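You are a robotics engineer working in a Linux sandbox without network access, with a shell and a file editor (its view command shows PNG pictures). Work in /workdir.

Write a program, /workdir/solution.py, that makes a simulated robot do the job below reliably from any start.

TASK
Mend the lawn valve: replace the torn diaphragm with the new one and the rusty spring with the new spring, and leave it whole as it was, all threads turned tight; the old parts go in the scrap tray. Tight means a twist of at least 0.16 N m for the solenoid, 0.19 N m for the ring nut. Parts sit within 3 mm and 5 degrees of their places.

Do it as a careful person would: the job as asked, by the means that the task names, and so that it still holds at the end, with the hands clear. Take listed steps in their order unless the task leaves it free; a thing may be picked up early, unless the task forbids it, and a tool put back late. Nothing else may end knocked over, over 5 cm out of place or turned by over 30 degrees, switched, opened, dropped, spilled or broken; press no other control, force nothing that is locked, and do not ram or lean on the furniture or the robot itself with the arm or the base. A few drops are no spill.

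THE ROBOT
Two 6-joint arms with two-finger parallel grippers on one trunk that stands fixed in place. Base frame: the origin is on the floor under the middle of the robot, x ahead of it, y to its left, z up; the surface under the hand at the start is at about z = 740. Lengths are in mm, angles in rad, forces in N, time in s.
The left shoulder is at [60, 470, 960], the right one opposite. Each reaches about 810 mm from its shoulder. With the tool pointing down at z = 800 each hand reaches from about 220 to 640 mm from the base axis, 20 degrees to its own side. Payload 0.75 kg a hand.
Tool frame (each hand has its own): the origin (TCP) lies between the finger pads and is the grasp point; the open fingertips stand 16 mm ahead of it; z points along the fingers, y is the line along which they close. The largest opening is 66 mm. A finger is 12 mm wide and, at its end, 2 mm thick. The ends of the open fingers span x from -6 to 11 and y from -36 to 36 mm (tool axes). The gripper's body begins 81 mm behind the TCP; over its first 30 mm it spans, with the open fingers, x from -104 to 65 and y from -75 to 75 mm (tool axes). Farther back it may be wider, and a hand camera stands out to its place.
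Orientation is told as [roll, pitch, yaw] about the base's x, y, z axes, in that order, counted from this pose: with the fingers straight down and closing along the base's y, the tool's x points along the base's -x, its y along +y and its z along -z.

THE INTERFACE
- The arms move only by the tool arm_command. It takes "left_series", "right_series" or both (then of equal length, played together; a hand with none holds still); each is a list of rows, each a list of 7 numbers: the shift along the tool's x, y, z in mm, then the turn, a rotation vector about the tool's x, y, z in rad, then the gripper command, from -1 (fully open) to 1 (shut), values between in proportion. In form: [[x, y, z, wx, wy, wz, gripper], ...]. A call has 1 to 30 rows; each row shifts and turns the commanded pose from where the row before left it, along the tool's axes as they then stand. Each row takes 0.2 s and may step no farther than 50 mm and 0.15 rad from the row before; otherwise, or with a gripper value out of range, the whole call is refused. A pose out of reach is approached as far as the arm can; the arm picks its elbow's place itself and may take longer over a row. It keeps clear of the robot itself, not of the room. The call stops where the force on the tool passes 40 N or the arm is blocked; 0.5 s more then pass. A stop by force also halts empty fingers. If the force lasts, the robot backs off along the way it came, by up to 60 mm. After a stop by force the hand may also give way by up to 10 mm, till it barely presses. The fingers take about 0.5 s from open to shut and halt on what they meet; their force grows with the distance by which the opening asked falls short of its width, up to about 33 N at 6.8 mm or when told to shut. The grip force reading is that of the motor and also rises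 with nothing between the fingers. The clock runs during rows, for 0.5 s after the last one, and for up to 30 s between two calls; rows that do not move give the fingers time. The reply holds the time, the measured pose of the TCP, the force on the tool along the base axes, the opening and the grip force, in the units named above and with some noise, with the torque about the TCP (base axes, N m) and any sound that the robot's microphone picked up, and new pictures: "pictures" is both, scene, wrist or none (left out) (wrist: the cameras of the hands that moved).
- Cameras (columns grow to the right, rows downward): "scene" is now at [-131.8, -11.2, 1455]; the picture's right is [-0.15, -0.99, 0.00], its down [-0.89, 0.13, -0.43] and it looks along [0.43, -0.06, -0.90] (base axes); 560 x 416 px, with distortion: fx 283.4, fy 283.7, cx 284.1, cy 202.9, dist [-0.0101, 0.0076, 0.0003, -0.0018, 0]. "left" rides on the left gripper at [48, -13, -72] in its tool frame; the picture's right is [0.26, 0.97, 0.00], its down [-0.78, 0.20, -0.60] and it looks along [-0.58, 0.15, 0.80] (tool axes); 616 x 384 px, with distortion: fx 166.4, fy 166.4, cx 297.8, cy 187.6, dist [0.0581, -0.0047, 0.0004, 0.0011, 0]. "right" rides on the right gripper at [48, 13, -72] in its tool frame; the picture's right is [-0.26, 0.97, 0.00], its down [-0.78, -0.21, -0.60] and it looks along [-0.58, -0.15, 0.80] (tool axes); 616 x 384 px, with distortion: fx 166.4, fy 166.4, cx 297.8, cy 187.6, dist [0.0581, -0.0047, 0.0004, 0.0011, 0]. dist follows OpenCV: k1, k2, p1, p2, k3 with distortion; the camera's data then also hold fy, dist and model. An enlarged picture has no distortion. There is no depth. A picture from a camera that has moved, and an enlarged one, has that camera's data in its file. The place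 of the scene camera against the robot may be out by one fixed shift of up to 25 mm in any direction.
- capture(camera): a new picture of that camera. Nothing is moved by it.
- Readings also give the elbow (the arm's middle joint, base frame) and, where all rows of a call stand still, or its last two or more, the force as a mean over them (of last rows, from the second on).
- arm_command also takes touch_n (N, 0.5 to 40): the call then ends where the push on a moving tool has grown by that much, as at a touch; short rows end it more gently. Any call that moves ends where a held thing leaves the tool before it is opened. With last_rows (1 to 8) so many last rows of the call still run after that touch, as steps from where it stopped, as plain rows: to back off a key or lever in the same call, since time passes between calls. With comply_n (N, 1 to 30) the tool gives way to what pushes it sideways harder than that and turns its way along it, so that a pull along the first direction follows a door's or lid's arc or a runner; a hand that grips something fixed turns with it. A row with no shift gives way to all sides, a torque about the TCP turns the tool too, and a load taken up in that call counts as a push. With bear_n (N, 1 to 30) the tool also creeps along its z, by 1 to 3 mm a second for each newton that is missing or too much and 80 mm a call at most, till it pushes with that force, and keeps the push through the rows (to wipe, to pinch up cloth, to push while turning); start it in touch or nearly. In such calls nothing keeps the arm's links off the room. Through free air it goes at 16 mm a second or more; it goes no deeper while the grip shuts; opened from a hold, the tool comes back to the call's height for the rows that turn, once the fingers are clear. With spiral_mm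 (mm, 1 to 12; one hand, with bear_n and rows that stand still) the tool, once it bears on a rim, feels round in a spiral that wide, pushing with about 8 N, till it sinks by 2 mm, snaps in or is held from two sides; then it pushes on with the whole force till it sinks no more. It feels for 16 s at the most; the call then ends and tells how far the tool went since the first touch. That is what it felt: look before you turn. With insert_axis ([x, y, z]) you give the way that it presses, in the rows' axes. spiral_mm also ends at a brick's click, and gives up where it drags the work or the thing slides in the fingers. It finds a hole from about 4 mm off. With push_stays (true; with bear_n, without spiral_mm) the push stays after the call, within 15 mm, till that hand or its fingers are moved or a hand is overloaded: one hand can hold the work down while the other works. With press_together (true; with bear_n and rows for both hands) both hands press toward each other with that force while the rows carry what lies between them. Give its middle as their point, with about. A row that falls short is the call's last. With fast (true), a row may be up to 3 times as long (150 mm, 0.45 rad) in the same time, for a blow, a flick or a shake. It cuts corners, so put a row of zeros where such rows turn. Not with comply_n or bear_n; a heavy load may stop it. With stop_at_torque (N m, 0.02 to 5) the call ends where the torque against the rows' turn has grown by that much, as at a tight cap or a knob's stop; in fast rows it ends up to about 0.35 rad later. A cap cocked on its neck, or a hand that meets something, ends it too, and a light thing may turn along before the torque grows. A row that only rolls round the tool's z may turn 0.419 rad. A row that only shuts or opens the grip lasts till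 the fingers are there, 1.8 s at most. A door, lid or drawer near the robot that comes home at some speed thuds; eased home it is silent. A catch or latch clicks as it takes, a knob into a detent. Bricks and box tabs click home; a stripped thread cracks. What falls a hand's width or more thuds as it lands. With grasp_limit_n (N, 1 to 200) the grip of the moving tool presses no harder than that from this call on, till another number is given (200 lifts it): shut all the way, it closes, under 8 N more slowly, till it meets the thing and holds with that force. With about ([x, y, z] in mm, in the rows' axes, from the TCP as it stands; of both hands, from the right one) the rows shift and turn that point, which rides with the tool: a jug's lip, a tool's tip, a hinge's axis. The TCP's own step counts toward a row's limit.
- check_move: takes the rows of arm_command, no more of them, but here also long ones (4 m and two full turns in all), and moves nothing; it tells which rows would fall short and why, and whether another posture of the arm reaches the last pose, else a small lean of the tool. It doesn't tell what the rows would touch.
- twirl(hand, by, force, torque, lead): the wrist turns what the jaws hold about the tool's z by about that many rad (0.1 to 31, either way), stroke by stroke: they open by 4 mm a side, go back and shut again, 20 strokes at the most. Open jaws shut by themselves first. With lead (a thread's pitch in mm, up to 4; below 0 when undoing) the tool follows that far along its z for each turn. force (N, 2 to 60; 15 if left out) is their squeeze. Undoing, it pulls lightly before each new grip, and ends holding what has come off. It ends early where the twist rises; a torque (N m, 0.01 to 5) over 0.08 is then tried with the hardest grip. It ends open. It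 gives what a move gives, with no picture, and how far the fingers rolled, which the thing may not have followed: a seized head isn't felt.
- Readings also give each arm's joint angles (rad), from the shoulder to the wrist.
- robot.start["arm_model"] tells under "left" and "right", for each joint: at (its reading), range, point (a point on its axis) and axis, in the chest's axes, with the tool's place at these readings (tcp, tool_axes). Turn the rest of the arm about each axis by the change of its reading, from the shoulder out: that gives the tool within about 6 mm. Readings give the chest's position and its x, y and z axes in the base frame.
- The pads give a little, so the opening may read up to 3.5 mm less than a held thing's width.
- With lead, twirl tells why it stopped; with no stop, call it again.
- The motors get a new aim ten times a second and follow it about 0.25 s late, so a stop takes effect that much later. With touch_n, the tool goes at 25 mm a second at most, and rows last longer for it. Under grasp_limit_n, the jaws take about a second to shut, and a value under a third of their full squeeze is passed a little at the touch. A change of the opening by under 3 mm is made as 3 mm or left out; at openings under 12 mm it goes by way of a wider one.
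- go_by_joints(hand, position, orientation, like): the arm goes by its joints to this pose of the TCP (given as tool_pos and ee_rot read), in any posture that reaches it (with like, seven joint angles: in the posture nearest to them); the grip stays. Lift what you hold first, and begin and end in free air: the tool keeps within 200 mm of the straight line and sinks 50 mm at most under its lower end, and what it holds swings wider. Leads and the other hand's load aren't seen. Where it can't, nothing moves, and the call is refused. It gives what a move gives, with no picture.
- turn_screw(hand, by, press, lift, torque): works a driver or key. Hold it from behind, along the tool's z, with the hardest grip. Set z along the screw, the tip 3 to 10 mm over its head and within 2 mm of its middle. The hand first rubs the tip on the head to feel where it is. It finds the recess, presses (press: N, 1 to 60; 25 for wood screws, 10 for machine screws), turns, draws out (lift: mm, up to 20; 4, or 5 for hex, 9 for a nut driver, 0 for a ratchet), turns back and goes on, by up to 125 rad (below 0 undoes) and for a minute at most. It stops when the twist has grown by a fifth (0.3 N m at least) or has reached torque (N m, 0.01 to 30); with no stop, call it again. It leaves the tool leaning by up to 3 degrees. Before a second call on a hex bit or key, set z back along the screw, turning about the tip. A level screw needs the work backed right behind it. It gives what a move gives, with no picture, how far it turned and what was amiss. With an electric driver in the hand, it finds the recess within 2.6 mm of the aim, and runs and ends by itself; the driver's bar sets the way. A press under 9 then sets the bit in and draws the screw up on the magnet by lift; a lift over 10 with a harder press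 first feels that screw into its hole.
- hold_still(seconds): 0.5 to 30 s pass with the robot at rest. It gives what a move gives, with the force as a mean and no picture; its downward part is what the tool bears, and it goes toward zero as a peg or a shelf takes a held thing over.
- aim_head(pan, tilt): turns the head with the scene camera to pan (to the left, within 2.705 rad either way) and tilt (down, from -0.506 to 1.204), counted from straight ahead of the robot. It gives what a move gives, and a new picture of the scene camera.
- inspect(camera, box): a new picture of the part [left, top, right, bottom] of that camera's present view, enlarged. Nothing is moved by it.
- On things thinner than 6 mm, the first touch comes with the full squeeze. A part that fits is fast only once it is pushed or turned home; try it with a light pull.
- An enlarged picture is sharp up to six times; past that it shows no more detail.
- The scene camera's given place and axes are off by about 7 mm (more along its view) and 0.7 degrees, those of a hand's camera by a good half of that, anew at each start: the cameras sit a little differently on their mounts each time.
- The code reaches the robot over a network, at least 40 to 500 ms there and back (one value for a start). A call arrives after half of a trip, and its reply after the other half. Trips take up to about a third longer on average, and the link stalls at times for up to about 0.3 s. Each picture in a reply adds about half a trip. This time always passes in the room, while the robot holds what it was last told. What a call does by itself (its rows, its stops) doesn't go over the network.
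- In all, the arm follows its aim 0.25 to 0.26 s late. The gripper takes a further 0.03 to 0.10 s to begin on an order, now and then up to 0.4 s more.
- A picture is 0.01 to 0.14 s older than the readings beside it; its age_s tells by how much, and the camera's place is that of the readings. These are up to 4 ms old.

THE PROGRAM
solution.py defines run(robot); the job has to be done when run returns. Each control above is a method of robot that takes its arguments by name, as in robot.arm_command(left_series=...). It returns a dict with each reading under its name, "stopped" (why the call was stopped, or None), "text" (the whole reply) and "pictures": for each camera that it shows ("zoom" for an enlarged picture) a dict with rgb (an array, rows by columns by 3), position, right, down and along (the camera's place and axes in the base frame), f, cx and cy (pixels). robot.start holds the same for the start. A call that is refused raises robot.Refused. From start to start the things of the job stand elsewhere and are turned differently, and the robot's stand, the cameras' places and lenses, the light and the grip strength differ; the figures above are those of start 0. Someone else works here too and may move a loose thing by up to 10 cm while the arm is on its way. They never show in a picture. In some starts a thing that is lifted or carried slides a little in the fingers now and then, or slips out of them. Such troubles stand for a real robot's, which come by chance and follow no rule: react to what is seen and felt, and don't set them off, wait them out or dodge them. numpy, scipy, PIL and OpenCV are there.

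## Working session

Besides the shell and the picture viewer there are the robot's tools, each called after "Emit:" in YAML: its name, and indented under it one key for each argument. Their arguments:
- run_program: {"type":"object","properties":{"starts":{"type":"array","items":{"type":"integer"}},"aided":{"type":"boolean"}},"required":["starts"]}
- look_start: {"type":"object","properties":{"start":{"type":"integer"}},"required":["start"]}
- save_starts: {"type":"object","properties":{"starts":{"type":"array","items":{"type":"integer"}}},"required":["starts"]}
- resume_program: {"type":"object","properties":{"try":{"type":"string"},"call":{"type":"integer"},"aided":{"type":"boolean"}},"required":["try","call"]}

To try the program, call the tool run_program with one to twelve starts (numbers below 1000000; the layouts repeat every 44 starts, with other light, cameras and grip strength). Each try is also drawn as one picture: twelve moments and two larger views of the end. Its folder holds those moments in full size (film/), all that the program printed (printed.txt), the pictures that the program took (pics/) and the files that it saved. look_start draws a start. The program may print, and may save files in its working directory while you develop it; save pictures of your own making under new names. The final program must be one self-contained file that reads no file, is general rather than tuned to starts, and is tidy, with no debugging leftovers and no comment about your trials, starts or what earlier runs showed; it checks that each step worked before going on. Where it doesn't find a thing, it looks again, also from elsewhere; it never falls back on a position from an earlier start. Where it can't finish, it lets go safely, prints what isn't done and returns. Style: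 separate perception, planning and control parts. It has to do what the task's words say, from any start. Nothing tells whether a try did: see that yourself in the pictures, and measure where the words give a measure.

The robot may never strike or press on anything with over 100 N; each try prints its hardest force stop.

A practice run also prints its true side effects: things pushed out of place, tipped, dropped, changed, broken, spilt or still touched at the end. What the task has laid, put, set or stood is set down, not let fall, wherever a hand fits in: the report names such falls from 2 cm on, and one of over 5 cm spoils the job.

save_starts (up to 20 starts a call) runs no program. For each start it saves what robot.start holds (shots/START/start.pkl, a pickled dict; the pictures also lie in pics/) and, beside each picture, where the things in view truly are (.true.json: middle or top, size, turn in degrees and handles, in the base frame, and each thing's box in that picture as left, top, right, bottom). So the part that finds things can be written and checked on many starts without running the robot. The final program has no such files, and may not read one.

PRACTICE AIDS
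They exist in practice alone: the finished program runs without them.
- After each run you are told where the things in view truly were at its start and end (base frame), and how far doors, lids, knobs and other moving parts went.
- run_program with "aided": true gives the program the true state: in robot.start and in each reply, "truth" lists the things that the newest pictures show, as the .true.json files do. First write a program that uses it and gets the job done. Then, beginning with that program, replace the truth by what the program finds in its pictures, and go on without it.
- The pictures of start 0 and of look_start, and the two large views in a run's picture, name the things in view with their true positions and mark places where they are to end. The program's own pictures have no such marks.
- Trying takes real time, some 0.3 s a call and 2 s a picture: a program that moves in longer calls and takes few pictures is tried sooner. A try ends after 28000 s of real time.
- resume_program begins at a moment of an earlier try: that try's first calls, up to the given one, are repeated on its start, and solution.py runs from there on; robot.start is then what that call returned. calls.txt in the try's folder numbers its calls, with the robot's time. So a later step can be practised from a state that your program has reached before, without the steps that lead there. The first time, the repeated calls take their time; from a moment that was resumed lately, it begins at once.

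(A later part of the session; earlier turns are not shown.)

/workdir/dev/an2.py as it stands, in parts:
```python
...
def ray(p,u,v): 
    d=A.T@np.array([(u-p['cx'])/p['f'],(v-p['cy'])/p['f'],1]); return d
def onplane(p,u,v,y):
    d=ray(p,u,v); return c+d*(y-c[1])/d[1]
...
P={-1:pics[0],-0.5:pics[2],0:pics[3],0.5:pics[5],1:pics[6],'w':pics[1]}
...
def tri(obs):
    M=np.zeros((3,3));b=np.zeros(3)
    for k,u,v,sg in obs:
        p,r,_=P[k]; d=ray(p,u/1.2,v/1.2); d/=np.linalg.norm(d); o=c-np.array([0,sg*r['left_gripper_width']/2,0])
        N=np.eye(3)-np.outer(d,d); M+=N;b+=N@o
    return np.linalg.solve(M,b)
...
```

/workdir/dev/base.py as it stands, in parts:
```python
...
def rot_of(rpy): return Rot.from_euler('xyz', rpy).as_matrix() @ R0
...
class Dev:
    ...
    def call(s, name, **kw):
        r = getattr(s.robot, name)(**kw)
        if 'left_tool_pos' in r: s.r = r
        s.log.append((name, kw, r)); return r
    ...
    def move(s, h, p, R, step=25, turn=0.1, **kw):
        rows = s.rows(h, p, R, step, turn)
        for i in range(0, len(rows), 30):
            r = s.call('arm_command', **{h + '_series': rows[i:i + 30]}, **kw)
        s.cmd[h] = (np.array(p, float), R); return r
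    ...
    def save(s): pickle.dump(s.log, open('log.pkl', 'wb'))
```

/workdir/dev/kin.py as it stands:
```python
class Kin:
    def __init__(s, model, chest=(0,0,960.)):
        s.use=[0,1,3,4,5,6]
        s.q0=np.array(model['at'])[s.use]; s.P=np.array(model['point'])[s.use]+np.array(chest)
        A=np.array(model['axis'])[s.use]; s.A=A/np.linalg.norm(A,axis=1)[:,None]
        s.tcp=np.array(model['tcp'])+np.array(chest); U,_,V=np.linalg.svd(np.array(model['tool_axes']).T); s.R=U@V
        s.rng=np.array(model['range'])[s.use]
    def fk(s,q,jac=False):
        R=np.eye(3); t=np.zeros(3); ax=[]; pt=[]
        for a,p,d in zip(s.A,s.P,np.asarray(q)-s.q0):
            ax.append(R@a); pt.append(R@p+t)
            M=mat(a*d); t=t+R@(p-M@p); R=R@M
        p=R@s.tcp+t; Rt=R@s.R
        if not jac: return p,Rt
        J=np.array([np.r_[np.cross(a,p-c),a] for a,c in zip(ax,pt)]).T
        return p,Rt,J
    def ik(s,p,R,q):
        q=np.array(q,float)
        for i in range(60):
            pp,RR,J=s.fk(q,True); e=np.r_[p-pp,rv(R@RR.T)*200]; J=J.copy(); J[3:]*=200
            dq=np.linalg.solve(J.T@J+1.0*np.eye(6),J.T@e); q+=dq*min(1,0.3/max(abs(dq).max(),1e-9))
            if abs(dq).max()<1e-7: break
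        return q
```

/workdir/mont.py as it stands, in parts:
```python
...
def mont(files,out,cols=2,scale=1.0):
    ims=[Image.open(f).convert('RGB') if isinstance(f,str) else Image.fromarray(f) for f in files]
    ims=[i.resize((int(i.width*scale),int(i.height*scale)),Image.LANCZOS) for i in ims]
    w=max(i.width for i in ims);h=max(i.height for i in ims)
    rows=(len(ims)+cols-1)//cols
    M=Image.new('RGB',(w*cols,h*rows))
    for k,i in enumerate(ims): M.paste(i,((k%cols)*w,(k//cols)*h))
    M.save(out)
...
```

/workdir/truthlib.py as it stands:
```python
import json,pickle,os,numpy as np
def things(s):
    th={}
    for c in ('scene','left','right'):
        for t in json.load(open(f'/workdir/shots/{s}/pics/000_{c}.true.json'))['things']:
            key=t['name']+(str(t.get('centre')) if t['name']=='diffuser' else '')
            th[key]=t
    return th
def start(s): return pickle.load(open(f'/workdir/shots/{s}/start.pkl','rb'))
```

```bash
cd /workdir; cat > dev/an3.py <<'EOF'
exec(open('/workdir/dev/base.py').read())
sys.path.insert(0,'/workdir')
from truthlib import *
np.set_printoptions(precision=4)
for h in ('left','right'):
    C=[];AA=[]
    for s in range(48):
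        r=start(s); p=r['pictures'][h]
        R=rot_of(r[h+'_ee_rot']); A=np.array([p['right'],p['down'],p['along']])
        C.append(R.T@(p['position']-r[h+'_tool_pos'])); AA.append(A@R)
    print(np.mean(C,0),np.std(C,0)); print(np.mean(AA,0),np.std(AA,0).max())
print(set((start(s)['pictures']['left']['f'],start(s)['pictures']['left']['cx']) for s in range(48)))
print(sorted(start(s)['pictures']['scene']['f'] for s in range(48)))
EOF
python3 dev/an3.py
```

```text
[ 48.5869 -12.859  -72.8057] [0.6903 0.7832 0.4048]
[[ 0.2561  0.9667 -0.0001]
 [-0.7757  0.2054 -0.5968]
 [-0.5768  0.1529  0.8024]] 0.0012594732488830826
[ 48.2963  12.6738 -71.9966] [0.427  0.3656 0.1641]
[[-0.256   0.9667 -0.0001]
 [-0.7757 -0.2056 -0.5967]
 [-0.5768 -0.1527  0.8025]] 0.001219189616715564
{(166.4, 297.8)}
[217.5, 218.0, 220.9, 222.7, 224.9, 225.1, 225.7, 225.9, 227.9, 228.7, 228.9, 229.9, 231.0, 232.8, 233.4, 235.8, 237.4, 240.7, 243.0, 243.9, 244.5, 244.6, 246.2, 248.6, 249.6, 253.5, 254.0, 254.2, 255.3, 255.8, 261.1, 273.3, 276.1, 277.5, 278.1, 278.9, 280.1, 283.4, 285.3, 286.4, 289.1, 291.7, 292.1, 294.6, 298.7, 299.6, 301.0, 301.1]
```

```bash
cd /workdir; cat > dev/an3.py <<'EOF'
exec(open('/workdir/dev/base.py').read())
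sys.path.insert(0,'/workdir')
from truthlib import *
pics=pickle.load(open('/workdir/dev/pics8.pkl','rb'))
for p,r,kw in pics:
    if kw['camera']!='left': continue
    R=rot_of(r['left_ee_rot']); print(r['time'],p['position'],R.T@(p['position']-r['left_tool_pos']), p['along']*100,p['age_s'])
for s in range(8):
    r=start(s); p=r['pictures']['left']; R=rot_of(r['left_ee_rot']); print(R.T@(p['position']-r['left_tool_pos']), np.array(r['arm_model']['left']['tcp'])+r['chest position']-r['left_tool_pos'])
EOF
python3 dev/an3.py
```

```text
6.8 [331.1 106.6 974.9] [ 48.01 -11.58 -72.91] [ 57.89  14.5  -80.24] 0.023
6.8 [331.1 106.6 974.8] [ 48.01 -11.58 -72.81] [ 57.87  14.52 -80.25] 0.038
10.3 [330.6 107.  974.9] [ 48.11 -11.51 -73.15] [ 57.61  14.81 -80.39] 0.013
13.0 [330.9 106.8 974.6] [ 48.07 -11.56 -73.12] [ 57.71  14.7  -80.34] 0.038
13.0 [330.9 106.8 974.5] [ 48.07 -11.56 -73.02] [ 57.7   14.71 -80.34] 0.038
16.6 [331.4 107.3 974. ] [ 47.82 -11.56 -72.96] [ 57.91  14.85 -80.16] 0.016
19.3 [330.8 107.1 974. ] [ 47.97 -11.6  -72.78] [ 57.5   14.66 -80.48] 0.044
25.1 [ 259.     4.2 1003.1] [ 48.62 -11.66 -73.3 ] [ 56.43 -19.56 -80.21] 0.042
25.1 [ 259.     4.2 1003.2] [ 48.62 -11.66 -73.4 ] [ 56.44 -19.57 -80.2 ] 0.024
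30.9 [266.4 -43.  998.6] [ 47.76 -11.71 -72.79] [ 46.83  37.12 -80.18] 0.033
30.9 [266.4 -43.  998.7] [ 47.76 -11.71 -72.89] [ 46.82  37.13 -80.17] 0.045
36.5 [ 310.9  -63.4 1000.6] [ 47.52 -12.76 -73.  ] [ -5.29  59.46 -80.23] 0.017
36.5 [ 310.9  -63.3 1000.6] [ 47.42 -12.75 -73.  ] [ -5.28  59.47 -80.23] 0.016
47.6 [294.8  36.3 998.8] [ 49.06 -12.48 -72.83] [ 13.46 -57.8  -80.48] 0.037
47.6 [294.8  36.3 998.8] [ 49.06 -12.48 -72.83] [ 13.45 -57.79 -80.49] 0.03
53.2 [341.1  22.8 999.8] [ 49.35 -13.51 -72.93] [-41.46 -42.78 -80.32] 0.025
53.2 [341.1  22.8 999.8] [ 49.35 -13.51 -72.93] [-41.46 -42.76 -80.32] 0.024
61.1 [258.2   4.4 999.9] [ 48.75 -11.67 -72.83] [ 56.13 -19.1  -80.52] 0.035
61.1 [ 258.2    4.4 1000. ] [ 48.75 -11.67 -72.93] [ 56.15 -19.14 -80.5 ] 0.031
65.1 [ 317.5    4.  1003.7] [ 48.51 -11.79 -73.05] [ 56.14 -19.64 -80.39] 0.021
67.9 [209.2   4.4 994.8] [ 49.23 -11.19 -72.6 ] [ 55.66 -18.99 -80.88] 0.029
70.5 [257.6  72.9 996.4] [ 49.09 -11.39 -72.75] [ 55.73 -19.05 -80.82] 0.04
73.1 [ 259.5    5.2 1084. ] [ 48.66 -11.62 -73.48] [ 56.14 -20.02 -80.3 ] 0.019
[ 47.78 -11.68 -72.95] [ 0.1 -0.1  0. ]
[ 49.25 -12.18 -73.15] [-0.2 -0.2  0.3]
[ 47.23 -13.02 -73.14] [ 0.2 -0.   0.3]
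[ 49.29 -13.12 -72.78] [-0.1  0.  -0.2]
[ 49.6  -12.57 -72.72] [-0.1 -0.3  0.3]
[ 46.94 -13.03 -73.1 ] [ 0.   0.  -0.2]
[ 48.01 -13.97 -72.73] [-0.2  0.1 -0.2]
[ 48.91 -13.2  -72.58] [-0.3  0.  -0.2]
```

```bash
cd /workdir; cat > dev/an3.py <<'EOF'
exec(open('/workdir/dev/base.py').read())
sys.path.insert(0,'/workdir')
from truthlib import *
pics=pickle.load(open('/workdir/dev/pics8.pkl','rb'))
for p,r,kw in pics[::2]:
    if kw['camera']!='left': continue
    R=rot_of(r['left_ee_rot']); print(r['time'],p['position']-R@[48.3,-12.8,-72.4]-r['left_tool_pos'])
for s in range(8):
    r=start(s); print([r['pictures'][h]['position']-rot_of(r[h+'_ee_rot'])@[48.3,y,-72.4]-r[h+'_tool_pos'] for h,y in(('left',-12.8),('right',12.8))])
EOF
python3 dev/an3.py
```

```text
6.8 [0.29 1.23 0.5 ]
10.3 [0.19 1.29 0.74]
13.0 [0.24 1.25 0.61]
19.3 [0.33 1.2  0.37]
25.1 [0.37 1.13 1.  ]
30.9 [0.07 1.21 0.49]
36.5 [0.1  0.87 0.6 ]
47.6 [0.35 0.75 0.43]
53.2 [0.54 1.15 0.53]
61.1 [0.27 1.18 0.54]
65.1 [0.39 0.95 0.66]
70.5 [0.14 1.6  0.36]
[array([0.53, 1.11, 0.56]), array([-0.53, -0.22, -0.58])]
[array([-0.94,  0.61,  0.77]), array([ 0.17, -0.49, -0.35])]
[array([ 1.08, -0.23,  0.72]), array([-0.17,  0.64, -0.33])]
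[array([-0.99, -0.33,  0.39]), array([-0.17, -0.42, -0.24])]
[array([-1.29,  0.23,  0.35]), array([-0.14, -0.45, -0.32])]
[array([ 1.37, -0.24,  0.67]), array([-0.2 ,  0.41, -0.29])]
[array([ 0.28, -1.18,  0.31]), array([ 0.38,  0.36, -0.51])]
[array([-0.61, -0.39,  0.19]), array([ 0.49,  0.17, -0.46])]
```

```bash
cd /workdir; cat >> dev/an2.py <<'EOF'
c=np.array([48.3,-12.8,-72.4])+np.array([2.7,-5.05+0.87,0.5]); print('c',c)
print('A +x inner', tri([(-1,115,100,-1),(0,986-739,130,-1),(0.5,312,607-461,-1)]))
print('B -x inner', tri([(-1,574,270,1),(0,1205-739,247,1),(0.5,408,698-461,1)]))
def op(k,u,v,y): return onplane(P[k][0],u/1.2,v/1.2,y)
print('A far edge', op(-1,110,168,-33), op(-1,0,400,-33), op('w',275,1045-923,-33),op('w',125,1385-923,-33))
print('B far edge', op(-1,574,270,33), op(-1,612,461,33), op('w',467,1092-923,33),op('w',527,1385-923,33))
print('near edge closed', op(1,1113-739,622-461,0), op(1,1121-739,660-461,0), op(1,1121-739,875-461,0))
print('near edge .5', op(0.5,312,607-461,-8.05), op(0.5,217,922-461,-8.05))
print('B near edge', op(0,1230-739,188,16.5), op(0,1477-739,461,16.5))
# outer edges: triangulate lines from two openings by plane intersection
def plane(k,p1,p2,sg):
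    p,r,_=P[k]; n=np.cross(ray(p,p1[0]/1.2,p1[1]/1.2),ray(p,p2[0]/1.2,p2[1]/1.2)); n/=np.linalg.norm(n)
    return n,n@(c-np.array([0,sg*r['left_gripper_width']/2,0]))
def line(pl,zs=(15,0,-20,-40)):
    N=np.array([a for a,b in pl]);b=np.array([b for a,b in pl])
    for z in zs: print('   ',z,np.linalg.lstsq(N[:,:2],b-N[:,2]*z,rcond=None)[0])
print('A outer'); line([plane(-1,(104,97),(0,119),-1),plane(0,(977-739,128),(0,208),-1),plane(0.5,(303,605-461),(0,742-461),-1),plane(1,(1103-739,626-461),(870-739,772-461),-1)])
print('B outer'); line([plane(-1,(614,216),(738,294),1),plane(0,(1250-739,195),(1477-739,347),1),plane(0.5,(450,643-461),(738,850-461),1),plane(1,(1121-739,627-461),(1420-739,862-461),1)])
EOF
python3 dev/an2.py | tail -18
```

```text
c [ 51.  -17.  -71.9]
A +x inner [ 4.9 -0.1 16.7]
B -x inner [-5.1  0.1 16.8]
A far edge [ -5.6 -33.   17.6] [ -5.8 -33.  -23.8] [ -6.  -33.   20.2] [-10.8 -33.  -61.7]
B far edge [-4.8 33.  16.8] [-11.1  33.  -12.6] [-4.  33.  14.7] [-19.3  33.  -57.1]
near edge closed [ 5.3  0.  15.8] [7.  0.  3.9] [  2.5   0.  -24.9]
near edge .5 [ 4.6 -8.1 17.4] [-80.9  -8.1  33.8]
B near edge [ 4.8 16.5 17.1] [ 20.7  16.5 -41. ]
A outer
    15 [ 6.4 -0.3]
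    0 [ 9.1 -7.3]
    -20 [ 12.8 -16.7]
    -40 [ 16.4 -26. ]
B outer
    15 [ 6.8 -1.8]
    0 [9.2 6.6]
    -20 [12.3 17.7]
    -40 [15.5 28.8]
```

```bash
mkdir -p /workdir/src && cd /workdir && cat > src/a_geometry.py <<'EOF'
"""Mend a lawn valve: swap its diaphragm and spring, close it tight, scrap the old parts."""
from collections import namedtuple

import cv2
import numpy as np
from scipy.spatial.transform import Rotation

# ======================================================================== geometry
# Lengths are in mm, angles in rad.

UP = np.array([0.0, 0.0, 1.0])
TOOL_DOWN = np.diag([-1.0, 1.0, -1.0])


def turn(vector):
    return Rotation.from_rotvec(vector).as_matrix()


def turn_vector(matrix):
    return Rotation.from_matrix(matrix).as_rotvec()


def unit(v):
    v = np.asarray(v, float)
    return v / np.maximum(np.linalg.norm(v, axis=-1, keepdims=True), 1e-12)


def norm(v):
    return float(np.linalg.norm(v))


def angle_between(a, b):
    return float(np.arccos(np.clip(unit(a) @ unit(b), -1, 1)))


def swing(a, b):
    """The smallest rotation that takes direction a to direction b."""
    return turn(unit(np.cross(a, b)) * angle_between(a, b))


def wrap(angle, period=2 * np.pi):
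    return (angle + period / 2) % period - period / 2


def heading(angle):
    return np.array([np.cos(angle), np.sin(angle), 0.0])


def pointing_down(yaw):
    return turn(UP * yaw) @ TOOL_DOWN


class Pose:
    """A place p with axes R (columns)."""

    def __init__(self, p, R=None):
        self.p = np.array(p, float)
        self.R = np.eye(3) if R is None else np.array(R, float)

    def __matmul__(self, other):
        return Pose(self.at(other.p), self.R @ other.R)

    def at(self, points):
        return np.asarray(points, float) @ self.R.T + self.p

    def local(self, points):
        return (np.asarray(points, float) - self.p) @ self.R

    def inverse(self):
        return Pose(-self.p @ self.R, self.R.T)

    def shifted(self, by):
        return Pose(self.p + by, self.R)

    @property
    def axis(self):
        return self.R[:, 2]

    @property
    def yaw(self):
        return float(np.arctan2(self.R[1, 0], self.R[0, 0]))

    @property
    def tilt(self):
        return angle_between(self.axis, UP)
EOF
cat > src/b_fit.py <<'EOF'


# ======================================================================== perception: pictures and edge fitting

# Colour weights whose sum falls where an edge is crossed outward; ANY takes whatever contrast there is.
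RED = (1.0, -0.5, -0.5)
GREEN = (-0.5, 1.0, -0.5)
BLUE = (-0.5, -0.5, 1.0)
DARK = (-0.4, -0.4, -0.2)
LIGHT = (0.3, 0.4, 0.3)
NOT_WOOD = (-0.9, -0.3, 0.6)
ANY = (0.0, 0.0, 0.0)

Edges = namedtuple('Edges', 'points tangents outward cues')
Fit = namedtuple('Fit', 'pose share count')


class View:
    """A picture with its camera's pose (axes: right, down, along) and the things known to block its sight."""

    def __init__(self, picture, camera=None):
        self.rgb = np.ascontiguousarray(picture['rgb'])
        self.smooth = cv2.GaussianBlur(self.rgb.astype(np.float32), (0, 0), 0.9)
        self.camera = camera or camera_pose(picture)
        self.f = picture['f']
        self.matrix = np.array([[self.f, 0, picture['cx']], [0, picture.get('fy', self.f), picture['cy']], [0, 0, 1.0]])
        self.dist = np.array(picture.get('dist', np.zeros(5)), float)
        self.size = np.array(self.rgb.shape[1::-1])
        self.blockers = []

    def project(self, points):
        local = self.camera.local(points)
        xy = local[..., :2] / np.maximum(local[..., 2:], 1e-3)
        if self.dist.any():
            k1, k2, p1, p2, _ = self.dist
            x, y = xy[..., 0], xy[..., 1]
            r2 = np.minimum(x * x + y * y, 6.0)
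            gain = 1 + k1 * r2 + k2 * r2 * r2
            xy = np.stack([x * gain + 2 * p1 * x * y + p2 * (r2 + 2 * x * x),
                           y * gain + 2 * p2 * x * y + p1 * (r2 + 2 * y * y)], -1)
        return xy * self.matrix[[0, 1], [0, 1]] + self.matrix[:2, 2]

    def ray(self, pixel):
        xy = cv2.undistortPoints(np.array([[pixel]], float), self.matrix, self.dist)[0, 0]
        return unit(self.camera.R @ [xy[0], xy[1], 1.0])

    def on_level(self, pixel, z):
        ray = self.ray(pixel)
        return self.camera.p + ray * (z - self.camera.p[2]) / min(ray[2], -1e-3)

    def pixels_per_mm(self, points):
        return self.f / np.maximum(self.camera.local(points)[..., 2], 1.0)

    def sees(self, points, border=3):
        pixels = self.project(points)
        clear = (pixels > border).all(-1) & (pixels < self.size - 1 - border).all(-1)
        clear &= self.camera.local(points)[..., 2] > 10
        for blocker in self.blockers:
            clear &= ~blocker.hides(self.camera.p, points)
        return clear

    def sample(self, pixels, image=None):
        flat = np.asarray(pixels, np.float32).reshape(-1, 2)
        padded = np.resize(flat, ((len(flat) + 255) // 256, 256, 2))
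        values = cv2.remap(self.smooth if image is None else image, padded, None, cv2.INTER_LINEAR,
                           borderMode=cv2.BORDER_REPLICATE)
        tail = values.shape[2:]
        return values.reshape((-1,) + tail)[:len(flat)].reshape(np.shape(pixels)[:-1] + tail)


def camera_pose(picture):
    u, _, v = np.linalg.svd(np.array([picture['right'], picture['down'], picture['along']], float).T)
    return Pose(picture['position'], u @ v)


class Hull:
    """A convex body, n . x <= d for each face, that hides what lies behind it."""

    def __init__(self, normals, offsets):
        self.normals, self.offsets = np.array(normals, float), np.array(offsets, float)

    def placed(self, pose):
        normals = self.normals @ pose.R.T
        return Hull(normals, self.offsets + normals @ pose.p)

    def hides(self, eye, points):
        rate = (np.asarray(points) - eye) @ self.normals.T
        rate = np.where(np.abs(rate) < 1e-9, 1e-9, rate)
        cut = (self.offsets - self.normals @ eye) / rate
        enter = np.where(rate < 0, cut, 0).max(-1).clip(min=0)
        leave = np.where(rate > 0, cut, 1).min(-1).clip(max=1)
        return enter < leave


def drum(radius, low, high):
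    sides = [heading(a) for a in np.arange(20) * np.pi / 10]
    return Hull(sides + [UP, -UP], [radius] * 20 + [high, -low])


def block(low, high):
    return Hull(np.vstack([np.eye(3), -np.eye(3)]), np.r_[high, -np.array(low, float)])


def line_edge(a, b, outward, cue, count):
    a, b = np.array(a, float), np.array(b, float)
    points = a + np.outer((np.arange(count) + 0.5) / count, b - a)
    return Edges(points, *(np.tile(v, (count, 1)) for v in (unit(b - a), np.array(outward, float), cue)))


def ring_edge(radius, z, cue, count=48, eye=None, side=0):
    """A level circle; side 1 keeps the half of it that a drum of this radius turns to the eye, -1 the other half."""
    angles = (np.arange(count) + 0.5) * 2 * np.pi / count
    radial = np.stack([np.cos(angles), np.sin(angles), 0 * angles], 1)
    if side:
        radial = radial[side * (radial @ eye - radius) > 0]
    return Edges(radial * radius + UP * z, np.cross(UP, radial), radial, np.tile(cue, (len(radial), 1)))


def wall_edges(radius, low, high, cue, eye, count=8):
    """The two outlines of an upright drum."""
    spread = np.arccos(min(radius / max(norm(eye[:2]), 1e-6), 1.0))
    if spread < 0.3:
        return []
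    sides = [heading(np.arctan2(eye[1], eye[0]) + s * spread) for s in (-1, 1)]
    return [line_edge(n * radius + UP * low, n * radius + UP * high, n, cue, count) for n in sides]


def joined(pieces, eye, hulls=()):
    """Edge pieces as one set, without the points that the given bodies hide."""
    edges = Edges(*(np.concatenate(column) for column in zip(*pieces)))
    keep = np.ones(len(edges.points), bool)
    for hull in hulls:
        keep &= ~hull.hides(eye, edges.points)
    return Edges(*(column[keep] for column in edges))


def trace(view, shape, pose):
    """The shape's visible edge points (in its own axes) with their pixels, outward picture normals and cues."""
    edges = shape(pose.local(view.camera.p))
    edges = Edges(*(column[view.sees(pose.at(edges.points))] for column in edges))
    pixels = view.project(pose.at(edges.points))
    along = unit(view.project(pose.at(edges.points + 0.1 * edges.tangents)) - pixels)
    normals = np.stack([along[:, 1], -along[:, 0]], 1)
    outward = view.project(pose.at(edges.points + 0.1 * edges.outward)) - pixels
    normals *= np.where((normals * outward).sum(1) < 0, -1, 1)[:, None]
    return edges.points, pixels, normals, edges.cues


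def contrast(step, cues):
    """How well a colour step (inside minus outside) answers its cue."""
    signed = (step * cues).sum(-1)
    return np.where(np.any(cues != 0, -1), signed, 0.6 * np.linalg.norm(step, axis=-1))


def find_edges(view, pixels, normals, cues, reach):
    """For each point, the offset along its normal (within reach, px) of the best edge, and that edge's strength."""
    half = int(np.ceil(reach.max())) + 2
    offsets = np.arange(-half, half + 1.0)
    line = pixels[:, None] + offsets[:, None] * normals[:, None]
    beside = 1.2 * normals[:, None, ::-1] * [1, -1]
    profile = (view.sample(line) + view.sample(line + beside) + view.sample(line - beside)) / 3
    strength = contrast(profile[:, :-2] - profile[:, 2:], cues[:, None])
    before, here, after = strength[:, :-2], strength[:, 1:-1], strength[:, 2:]
    offsets = offsets[2:-2]
    peak = (here >= before) & (here > after) & (here > 0) & (np.abs(offsets) <= reach[:, None])
    score = np.where(peak, np.sqrt(here.clip(min=0)) * np.exp(-0.7 * (offsets / reach[:, None]) ** 2), 0)
    rows, best = np.arange(len(pixels)), score.argmax(1)
    bend = (before - 2 * here + after)[rows, best].clip(max=-1e-6)
    fine = (0.5 * (before - after)[rows, best] / bend).clip(-0.5, 0.5)
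    return offsets[best] + fine, np.where(score[rows, best] > 0, here[rows, best], 0)


def slide(view, shape, pose, reach):
    """The pose moved across the line of sight, by up to reach, to where the shape's edges have most contrast."""
    points, pixels, normals, cues = trace(view, shape, pose)
    if len(points) < 8:
        return pose
    middle = pose.at(points.mean(0))
    scale = float(view.pixels_per_mm(middle))
    stride = max(1.5, reach * scale / 14)
    grid = np.arange(-14, 15)[np.abs(np.arange(-14, 15)) * stride <= reach * scale + 1] * stride
    shifts = np.stack(np.meshgrid(grid, grid), -1).reshape(-1, 2)
    image = cv2.GaussianBlur(view.smooth, (0, 0), 0.5 * stride)
    moved = pixels + shifts[:, None]
    step = view.sample(moved - stride * normals, image) - view.sample(moved + stride * normals, image)
    score = np.tanh(contrast(step, cues) / 40).mean(1)
    best = shifts[np.argmax(score - 0.03 * np.linalg.norm(shifts, axis=1) / (reach * scale))]
    return pose.shifted(view.camera.R[:, :2] @ best / scale)


def fit(view, shape, pose, windows, shift=10.0, lean=0.1, spin=1e-4):
    """Fit a shape's pose to a picture's edges, searching within each of the windows (mm) in turn.

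    shift, lean and spin tell how well the given pose is known. The share is that of edge points which agree."""
    prior = 1 / np.r_[np.broadcast_to(shift, 3), lean, lean, spin]
    first, state = pose, np.zeros(6)

    def moved(s):
        return Pose(first.p + s[:3], first.R @ turn(s[3:]))

    share, count = 0.0, 0
    for window in windows:
        points, pixels, normals, cues = trace(view, shape, moved(state))
        count = len(points)
        if count < 8:
            return Fit(moved(state), 0.0, count)
        reach = (window * view.pixels_per_mm(moved(state).at(points))).clip(2.5, 60)
        offset, strength = find_edges(view, pixels, normals, cues, reach)
        found = pixels + offset[:, None] * normals
        trust = (strength / 12).clip(0, 1) * (strength > 3)

        def misses(s):
            return ((view.project(moved(s).at(points)) - found) * normals).sum(1)

        for spread in (1.0, 0.6, 0.35, 0.2, 0.2):
            miss = misses(state)
            slope = np.stack([(misses(state + d) - miss) / d.sum() for d in np.diag([0.01] * 3 + [1e-4] * 3)], 1)
            weight = trust / (1 + (miss / np.maximum(spread * reach, 0.7)) ** 2) ** 2
            normal = slope.T @ (slope * weight[:, None]) + np.diag(prior ** 2)
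            state = state - np.linalg.solve(normal, slope.T @ (weight * miss) + prior ** 2 * state)
        allowed = np.maximum(1.2, 0.5 * view.pixels_per_mm(moved(state).at(points)))
        share = float(np.mean((np.abs(misses(state)) < allowed) & (trust > 0)))
    return Fit(moved(state), share, count)
EOF
cat > dev/viz.py <<'EOF'
from PIL import Image
import pickle, sys, os
np.set_printoptions(precision=2, suppress=True, linewidth=170)
def draw(view, items, scale=2, crop=None):
    im = cv2.resize(view.rgb, None, fx=scale, fy=scale, interpolation=cv2.INTER_CUBIC)
    for shape, pose, col in items:
        pts, px, n, cues = trace(view, shape, pose)
        for p in px:
            cv2.circle(im, tuple(np.round(((p + 0.5) * scale - 0.5) * 16).astype(int)), 20, col, -1, cv2.LINE_AA, 4)
    if crop is not None: im = im[int(crop[1]*scale):int(crop[3]*scale), int(crop[0]*scale):int(crop[2]*scale)]
    return im
def tiles(ims, out, cols=2, scale=1.0):
    sys.path.insert(0, '/workdir'); from mont import mont
    mont(ims, out, cols, scale)
def rot_of(rpy): return Rotation.from_euler('xyz', rpy).as_matrix() @ TOOL_DOWN
EOF
cat > dev/an4.py <<'EOF'
for f in ('src/a_geometry.py','src/b_fit.py','dev/viz.py'): exec(open('/workdir/'+f).read())
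from scipy.optimize import least_squares
pics=pickle.load(open('/workdir/dev/pics8.pkl','rb'))
MOUNT=Pose([48.3,-12.8,-72.4],np.array([[0.2561,0.9667,0],[-0.7757,0.2055,-0.5968],[-0.5768,0.1528,0.8024]]).T)
u,_,v=np.linalg.svd(MOUNT.R); MOUNT.R=u@v
# params: tip half x (far), far slope, outer x0, outer xslope, outer y0, outer yslope
def finger_shape(w,P):
    xf,sf,xo,so,yo,sy=P
    def shape(eye):
        out=[]
        for s in(-1,1):
            y=s*w/2
            out.append(line_edge([-xf+.5,y,16],[4.0,y,16],[0,-s*0.3,1],DARK,10))
            out.append(line_edge([-xf-sf*1,y,15],[-xf-sf*24,y,-8],[-1,0,0],DARK,14))
            out.append(line_edge([xo+so*2,y+s*(yo+sy*2),14],[xo+so*24,y+s*(yo+sy*24),-8],[0.3,s,0],DARK,14))
        return joined(out,eye)
    return shape
use=[pics[i] for i in(0,2,3)]
P=np.array([5.1,0.2,6.0,0.18,1.0,0.48]); state=np.array([-2.7,4.2,0,0,0,0])
for it in range(4):
    obs=[]
    for p,r,_ in use:
        v=View(p,MOUNT); pose=Pose(state[:3],turn(state[3:])); w=r['left_gripper_width']
        sh=finger_shape(w,P); e=sh(None); px=v.project(pose.at(e.points))
        al=unit(v.project(pose.at(e.points+.1*e.tangents))-px); n=np.stack([al[:,1],-al[:,0]],1)
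        n*=np.sign((n*(v.project(pose.at(e.points+.1*e.outward))-px)).sum(1))[:,None]
        off,st=find_edges(v,px,n,e.cues,np.full(len(px),[14,6,3,3][it]))
        obs.append((v,w,px+off[:,None]*n,n,(st>15)&v.sees(pose.at(e.points))))
    def res(x):
        pose=Pose(x[:3],turn(x[3:6])); o=[]
        for v,w,f,n,ok in obs: o.append((((v.project(pose.at(finger_shape(w,x[6:])(None).points))-f)*n).sum(1))[ok])
        return np.r_[np.concatenate(o),x[3:6]/0.007*0.3,(x[6]-5.1)*30]
    s=least_squares(res,np.r_[state,P],loss='soft_l1',f_scale=0.5); state,P=s.x[:6],s.x[6:]
    print(state[:3],np.degrees(state[3:]),np.round(P,3).tolist(),np.sqrt(np.mean(s.fun**2)),len(s.fun))
tiles([draw(View(p,MOUNT),[(finger_shape(r['left_gripper_width'],P),Pose(state[:3],turn(state[3:])),(255,0,0))]) for p,r,_ in use[::2]],'/workdir/view/a.png',1,0.8)
EOF
python3 dev/an4.py
```

```text
[-2.26  3.41  0.85] [-1.59 -1.78 -0.75] [5.1, 0.154, 5.086, 0.232, 0.616, 0.315] 1.5477997948866953 206
[-2.73  3.33  0.9 ] [-1.8  -0.43 -1.02] [5.1, 0.127, 5.044, 0.252, 0.96, 0.32] 1.442843992358211 222
[-2.92  3.44  0.8 ] [-1.54 -0.01 -0.85] [5.1, 0.107, 5.152, 0.254, 1.0, 0.336] 1.1344656367771193 212
[-2.96  3.51  0.76] [-1.36 -0.01 -0.78] [5.1, 0.096, 5.178, 0.251, 1.081, 0.344] 1.0443249920185929 207
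```

View /workdir/view/a.png

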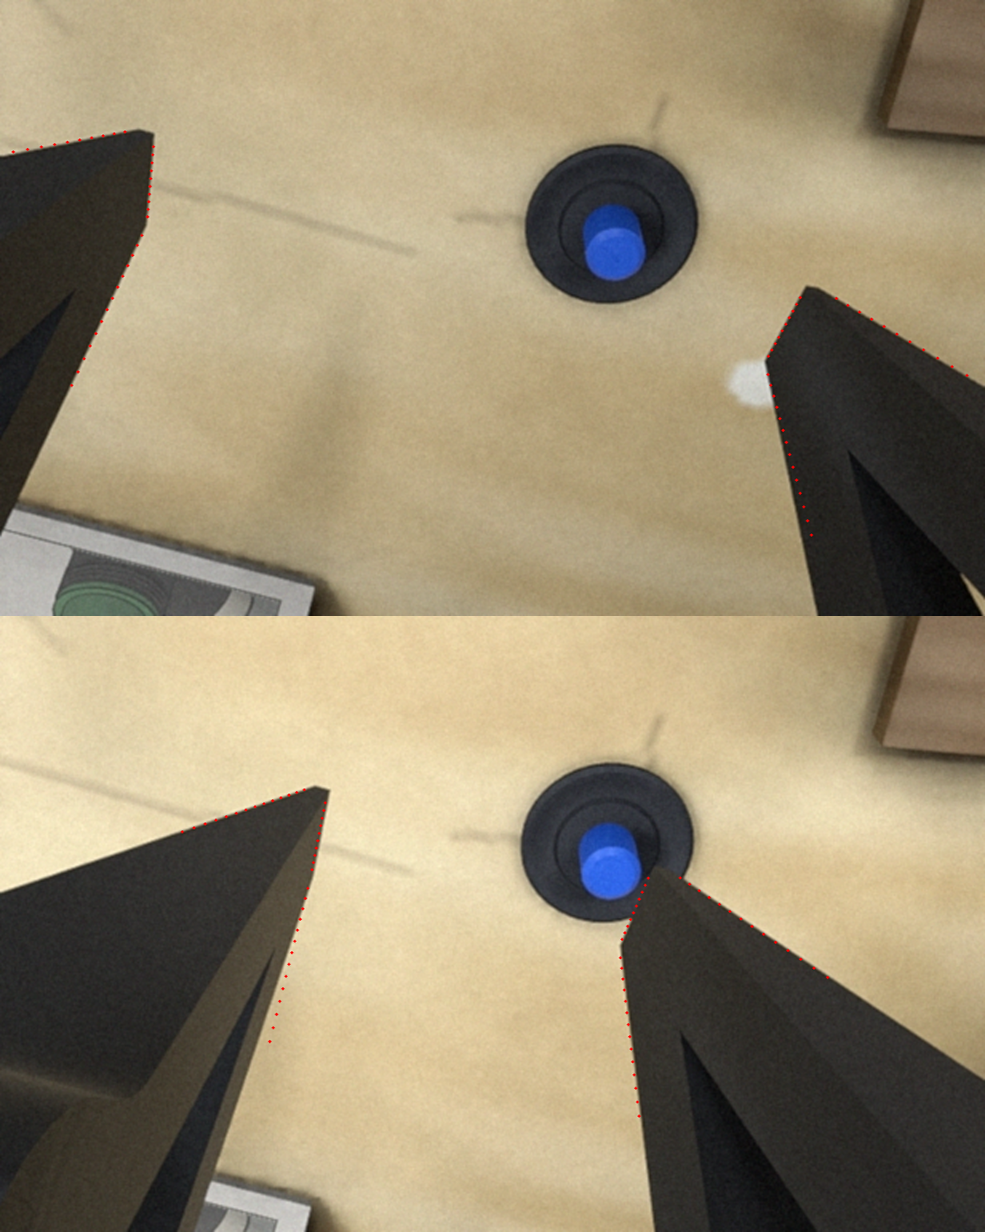

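```bash
cd /workdir; sed -i 's/xf,sf,xo,so,yo,sy=P/xf,sf,xo,so,yo,sy,k,y0=P/; s/y=s\*w\/2$/y=s*(w\/2+y0)/; s/line_edge(\[-xf-sf\*1,y,15\],\[-xf-sf\*24,y,-8\]/line_edge([-xf-sf*1,y+s*k,15],[-xf-sf*24,y+s*24*k,-8]/; s/P=np.array(\[5.1,0.2,6.0,0.18,1.0,0.48\])/P=np.array([5.1,0.15,5.2,0.24,1.0,0.36,0.04,0])/; s/(x\[6\]-5.1)\*30\]/(x[6]-5.1)*30,x[13]*0.3]/' dev/an4.py; sed -i 's/use=\[pics\[i\] for i in(0,2,3)\]/use=[pics[i] for i in(0,2,3,5)]/' dev/an4.py; python3 dev/an4.py
```

```text
[-2.49  4.03  0.19] [-0.   -0.24 -0.17] [5.1, 0.315, 4.852, 0.21, 1.62, 0.422, 0.086, -0.098] 0.9386256887553039 278
[-2.48  4.02  0.18] [-0.03 -0.23 -0.21] [5.1, 0.344, 4.784, 0.205, 1.765, 0.435, 0.095, -0.097] 0.6642742854548773 274
[-2.57  4.03  0.19] [-0.02  0.01 -0.21] [5.1, 0.339, 4.804, 0.209, 1.782, 0.435, 0.095, -0.089] 0.1783406686227322 270
[-2.57  4.03  0.19] [-0.02  0.01 -0.21] [5.1, 0.339, 4.804, 0.209, 1.784, 0.435, 0.095, -0.089] 0.17709336240184437 270
```

```bash
cd /workdir; cat > dev/an5.py <<'EOF'
for f in ('src/a_geometry.py','src/b_fit.py','dev/viz.py'): exec(open('/workdir/'+f).read())
from scipy.optimize import least_squares
pics=pickle.load(open('/workdir/dev/pics8.pkl','rb'))
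MOUNT=Pose([48.3,-12.8,-72.4],np.array([[0.2561,0.9667,0],[-0.7757,0.2055,-0.5968],[-0.5768,0.1528,0.8024]]).T)
u,_,v=np.linalg.svd(MOUNT.R); MOUNT.R=u@v
CAL=Pose([-2.57,4.03,0.19],turn(np.radians([-0.02,0.01,-0.21]))).inverse()@MOUNT
def fingers(w,m=1.0):
    out=[]
    for s in(-1,1):
        N=np.array([[0,0,1],[0,-s,-0.095],[0,s,0.435],[1,0,0.26],[-1,0,0.339],[0,0,-1]],float)
        pts=np.array([[0,0,16],[0,s*w/2,16],[0,s*(w/2+1.7),16],[5,0,16],[-5.1,0,16],[0,0,-80]])
        N[1,2]=-0.095; N[1]=[0,-s,-0.095]
        N=unit(N); out.append(Hull(N,(N*pts).sum(1)+m))
    return out
def valve(P,hide=True):
    zc,rc,zn,rn,ri=P
    def shape(eye):
        o=[]
        c=np.array([[100,55],[-100,55],[-100,-55],[100,-55]],float)
        for a,b in zip(c,np.roll(c,-1,0)):
            n=unit(np.r_[a+b,0]); z=0 if n@(eye-np.r_[a,0])>0 else 8
            o.append(line_edge([*a,z],[*b,z],n,NOT_WOOD,int(norm(a-b)/5)))
        o.append(ring_edge(rc,zc,RED,32))
        o.append(ring_edge(ri,zn,(-.3,-.4,-.3),48))
        return joined(o,eye,[drum(31,8,78),drum(20,78,97),drum(14.5,97,133),block([-102,-17,8],[102,17,45])] if hide else [])
    return shape
P=np.array([136.,9,80,28,20.5])
V=Pose([305,-13,740],turn(UP*np.radians(-59)))
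ims=[];res=[]
for p,r,kw in pics[7:]:
    if kw['camera']!='left' or p['f']>600: continue
    tool=camera_pose(p)@MOUNT.inverse()
    v=View(p,tool@CAL); v.blockers=[h.placed(tool) for h in fingers(66)]
    sh=valve(P); g=slide(v,sh,V,30); F=fit(v,sh,g,(10,5,2.5,1.5),shift=20,lean=0.1,spin=0.1)
    true_tool=V@F.pose.inverse()@tool
    print(np.degrees(tool.yaw).round(),F.share,F.count,'dp',true_tool.p-tool.p,'dR',np.degrees(turn_vector(true_tool.R@tool.R.T)),np.array(r['left_joint angles']))
    ims.append(draw(v,[(sh,F.pose,(255,0,0))],1.2))
tiles(ims[:4],'/workdir/view/a.png',2)
EOF
python3 dev/an5.py
```

```text
146.0 0.8896103896103896 154 dp [-5.6   1.71  3.29] dR [-2.82  4.89  0.96] [1.1  0.72 0.   0.91 0.   1.52 0.5 ]
-157.0 0.8848920863309353 139 dp [-5.6  -0.94  3.77] dR [-3.3   5.06  0.93] [1.1  0.73 0.   0.91 0.   1.51 1.5 ]
-100.0 0.9235668789808917 157 dp [-3.8  -1.94  3.57] dR [-3.71  4.63  0.93] [1.1  0.73 0.   0.9  0.   1.51 2.5 ]
88.0 0.88 150 dp [-2.79  2.97  2.98] dR [-2.67  4.56  0.94] [ 1.1   0.73  0.    0.91 -0.    1.51 -0.5 ]
31.0 0.8541666666666666 144 dp [-0.95  1.64  2.94] dR [-2.98  4.02  0.92] [ 1.1   0.73  0.    0.91 -0.    1.51 -1.5 ]
146.0 0.881578947368421 152 dp [-5.57  1.88  3.59] dR [-2.84  4.91  0.99] [1.1  0.72 0.   0.91 0.   1.52 0.5 ]
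146.0 0.8721804511278195 133 dp [-6.5   3.19  3.23] dR [-3.26  4.15  0.18] [1.01 0.91 0.   0.55 0.   1.68 0.41]
146.0 0.475177304964539 141 dp [-5.19 -0.86  2.28] dR [-1.53  3.85  2.17] [1.19 0.64 0.   1.07 0.   1.44 0.58]
146.0 0.8951612903225806 124 dp [-8.4   2.86 -0.1 ] dR [-4.9   3.46  1.74] [1.04 0.49 0.   1.33 0.   1.33 0.44]
146.0 0.9440993788819876 161 dp [-5.3   3.29  2.86] dR [-2.79  4.68 -0.53] [1.1  0.77 0.   0.54 0.   1.83 0.5 ]
```

View /workdir/view/a.png

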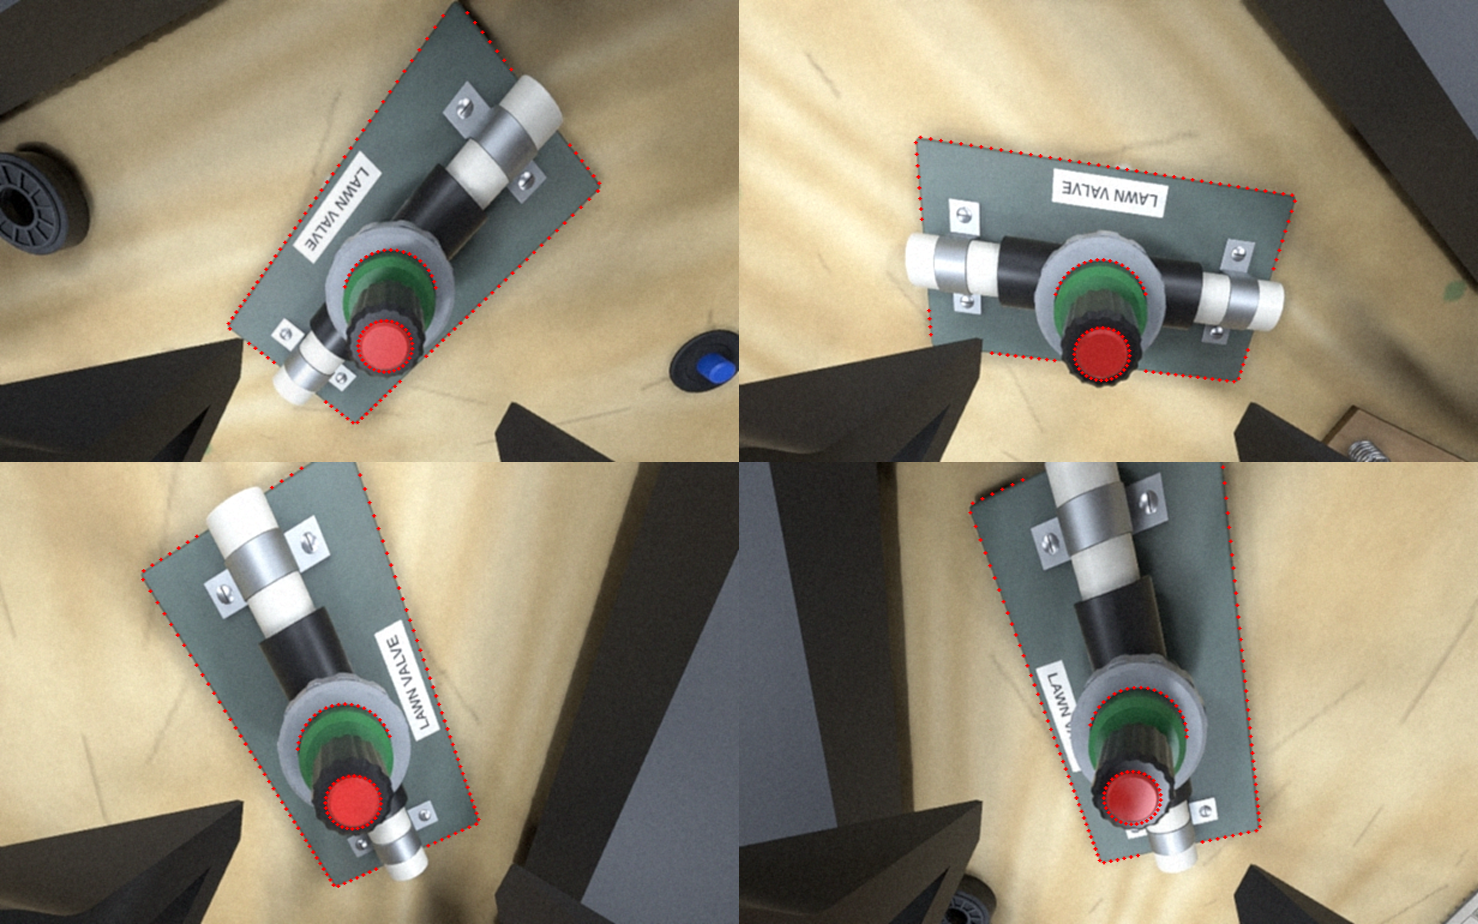

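```bash
cd /workdir
cat > dev/e3.py <<'EOF'
def run(robot):
    d = Dev(robot); h='left'
    K=Kin(robot.start['arm_model'][h])
    d.move('right', [300,-400,1000], rot_of([0,0,0]))
    tr={t['name']:t for t in robot.start['truth']}
    P=np.array(tr['solenoid']['centre'],float); P[2]=930
    R = rot_of([0,0,-0.6]); d.move(h,P,R)
    q=K.ik(P,R,np.array(d.r['left_joint angles'])[K.use])
    def go(qq):
        p,RR=K.fk(qq); d.move(h,p,RR); d.log.append(('q',qq.copy(),None)); d.call('inspect',camera=h,box=[170,10,450,215])
    go(q)
    for j,a in ((0,0.012),(1,0.022),(2,0.022),(3,0.025),(4,0.025),(5,0.03)):
        for k in (1,2,3,2,1,0,-1,-2,-3,-2,-1,0):
            qq=q.copy(); qq[j]+=k*a*(0.7 if j==1 else 1); go(qq)
    d.save()
EOF
cat dev/base.py dev/kin.py dev/e3.py > solution.py
```

```text
(no output)
```

Emit:
run_program:
  starts: [0,13]
  aided: true

```text
start 0: the program ran to its end; ended at 138 s after 148 calls; force stops 0; side effects: none; picture: runs/009_start0/film.png
truly, at the start (base frame, mm): lawn valve body middle [305.0, -13.0, 775.0], turned -59.0 degrees; new diaphragm middle [427.0, 162.0, 750.0], turned 12.0 degrees; new spring middle [284.0, 215.0, 760.0], turned -118.0 degrees; valve bonnet middle [305.0, -13.0, 823.0], turned -59.0 degrees; solenoid middle [305.0, -13.0, 856.0], turned -59.0 degrees; ring nut middle [305.0, -13.0, 810.0], turned -59.0 degrees; scrap top [379.0, -317.0, 744.0], turned -100.0 degrees; scrap tray middle [379.0, -317.0, 754.0], turned -100.0 degrees; diffuser middle [210.0, -200.0, 752.0], turned -79.0 degrees; valve spares board middle [304.0, 281.0, 744.0], turned -77.0 degrees; leaflet middle [667.0, -93.0, 873.0], turned -90.0 degrees; diffuser middle [410.0, -520.0, 752.0],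 turned -4.0 degrees
truly, at the end (base frame, mm): lawn valve body middle [305.0, -13.0, 775.0], turned -59.0 degrees; new diaphragm middle [427.0, 162.0, 750.0], turned 12.0 degrees; new spring middle [284.0, 215.0, 760.0], turned -118.0 degrees; valve bonnet middle [305.0, -13.0, 823.0], turned -59.0 degrees; solenoid middle [305.0, -13.0, 856.0], turned -59.0 degrees; ring nut middle [305.0, -13.0, 810.0], turned -59.0 degrees; scrap top [379.0, -317.0, 744.0], turned -100.0 degrees; diffuser middle [210.0, -200.0, 752.0], turned -79.0 degrees; scrap tray middle [379.0, -317.0, 754.0], turned -100.0 degrees; diffuser middle [410.0, -520.0, 752.0], turned -4.0 degrees; valve spares board middle [304.0, 281.0, 744.0], turned -77.0 degrees; carbon mini cartridge middle [530.0, -560.0, 783.0], turned 10.0 degrees; leaflet middle [667.0, -93.0, 873.0], turned -90.0 degrees

start 13: the program ran to its end; ended at 83 s after 148 calls; force stops 0; side effects: none; picture: runs/009_start13/film.png
truly, at the start (base frame, mm): lawn valve body middle [383.0, 137.0, 775.0], turned -87.0 degrees; new diaphragm middle [508.0, 315.0, 754.0], turned 57.0 degrees; new spring middle [378.0, 338.0, 760.0], turned 4.0 degrees; valve bonnet middle [383.0, 137.0, 823.0], turned -87.0 degrees; solenoid middle [383.0, 137.0, 856.0], turned -87.0 degrees; ring nut middle [383.0, 137.0, 810.0], turned -87.0 degrees; scrap top [342.0, -200.0, 744.0], turned -109.0 degrees; diffuser middle [310.0, -50.0, 752.0], turned -79.0 degrees; scrap tray middle [342.0, -200.0, 754.0], turned -109.0 degrees; valve spares board middle [444.0, 403.0, 744.0], turned -100.0 degrees; leaflet middle [739.0, 112.0, 873.0], turned -75.0 degrees; diffuser middle [510.0, -370.0, 752.0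], turned -4.0 degrees
truly, at the end (base frame, mm): lawn valve body middle [383.0, 137.0, 775.0], turned -87.0 degrees; new diaphragm middle [508.0, 315.0, 754.0], turned 57.0 degrees; new spring middle [378.0, 338.0, 760.0], turned 4.0 degrees; valve bonnet middle [383.0, 137.0, 823.0], turned -87.0 degrees; solenoid middle [383.0, 137.0, 856.0], turned -87.0 degrees; ring nut middle [383.0, 137.0, 810.0], turned -87.0 degrees; scrap top [342.0, -200.0, 744.0], turned -109.0 degrees; diffuser middle [310.0, -50.0, 752.0], turned -79.0 degrees; diffuser middle [510.0, -370.0, 752.0], turned -4.0 degrees; scrap tray middle [342.0, -200.0, 754.0], turned -109.0 degrees; valve spares board middle [444.0, 403.0, 744.0], turned -100.0 degrees; leaflet middle [739.0, 112.0, 873.0], turned -75.0 degrees; carbon mini cartridge middle [630.0, -410.0, 783.0], turned 10.0 degrees
```

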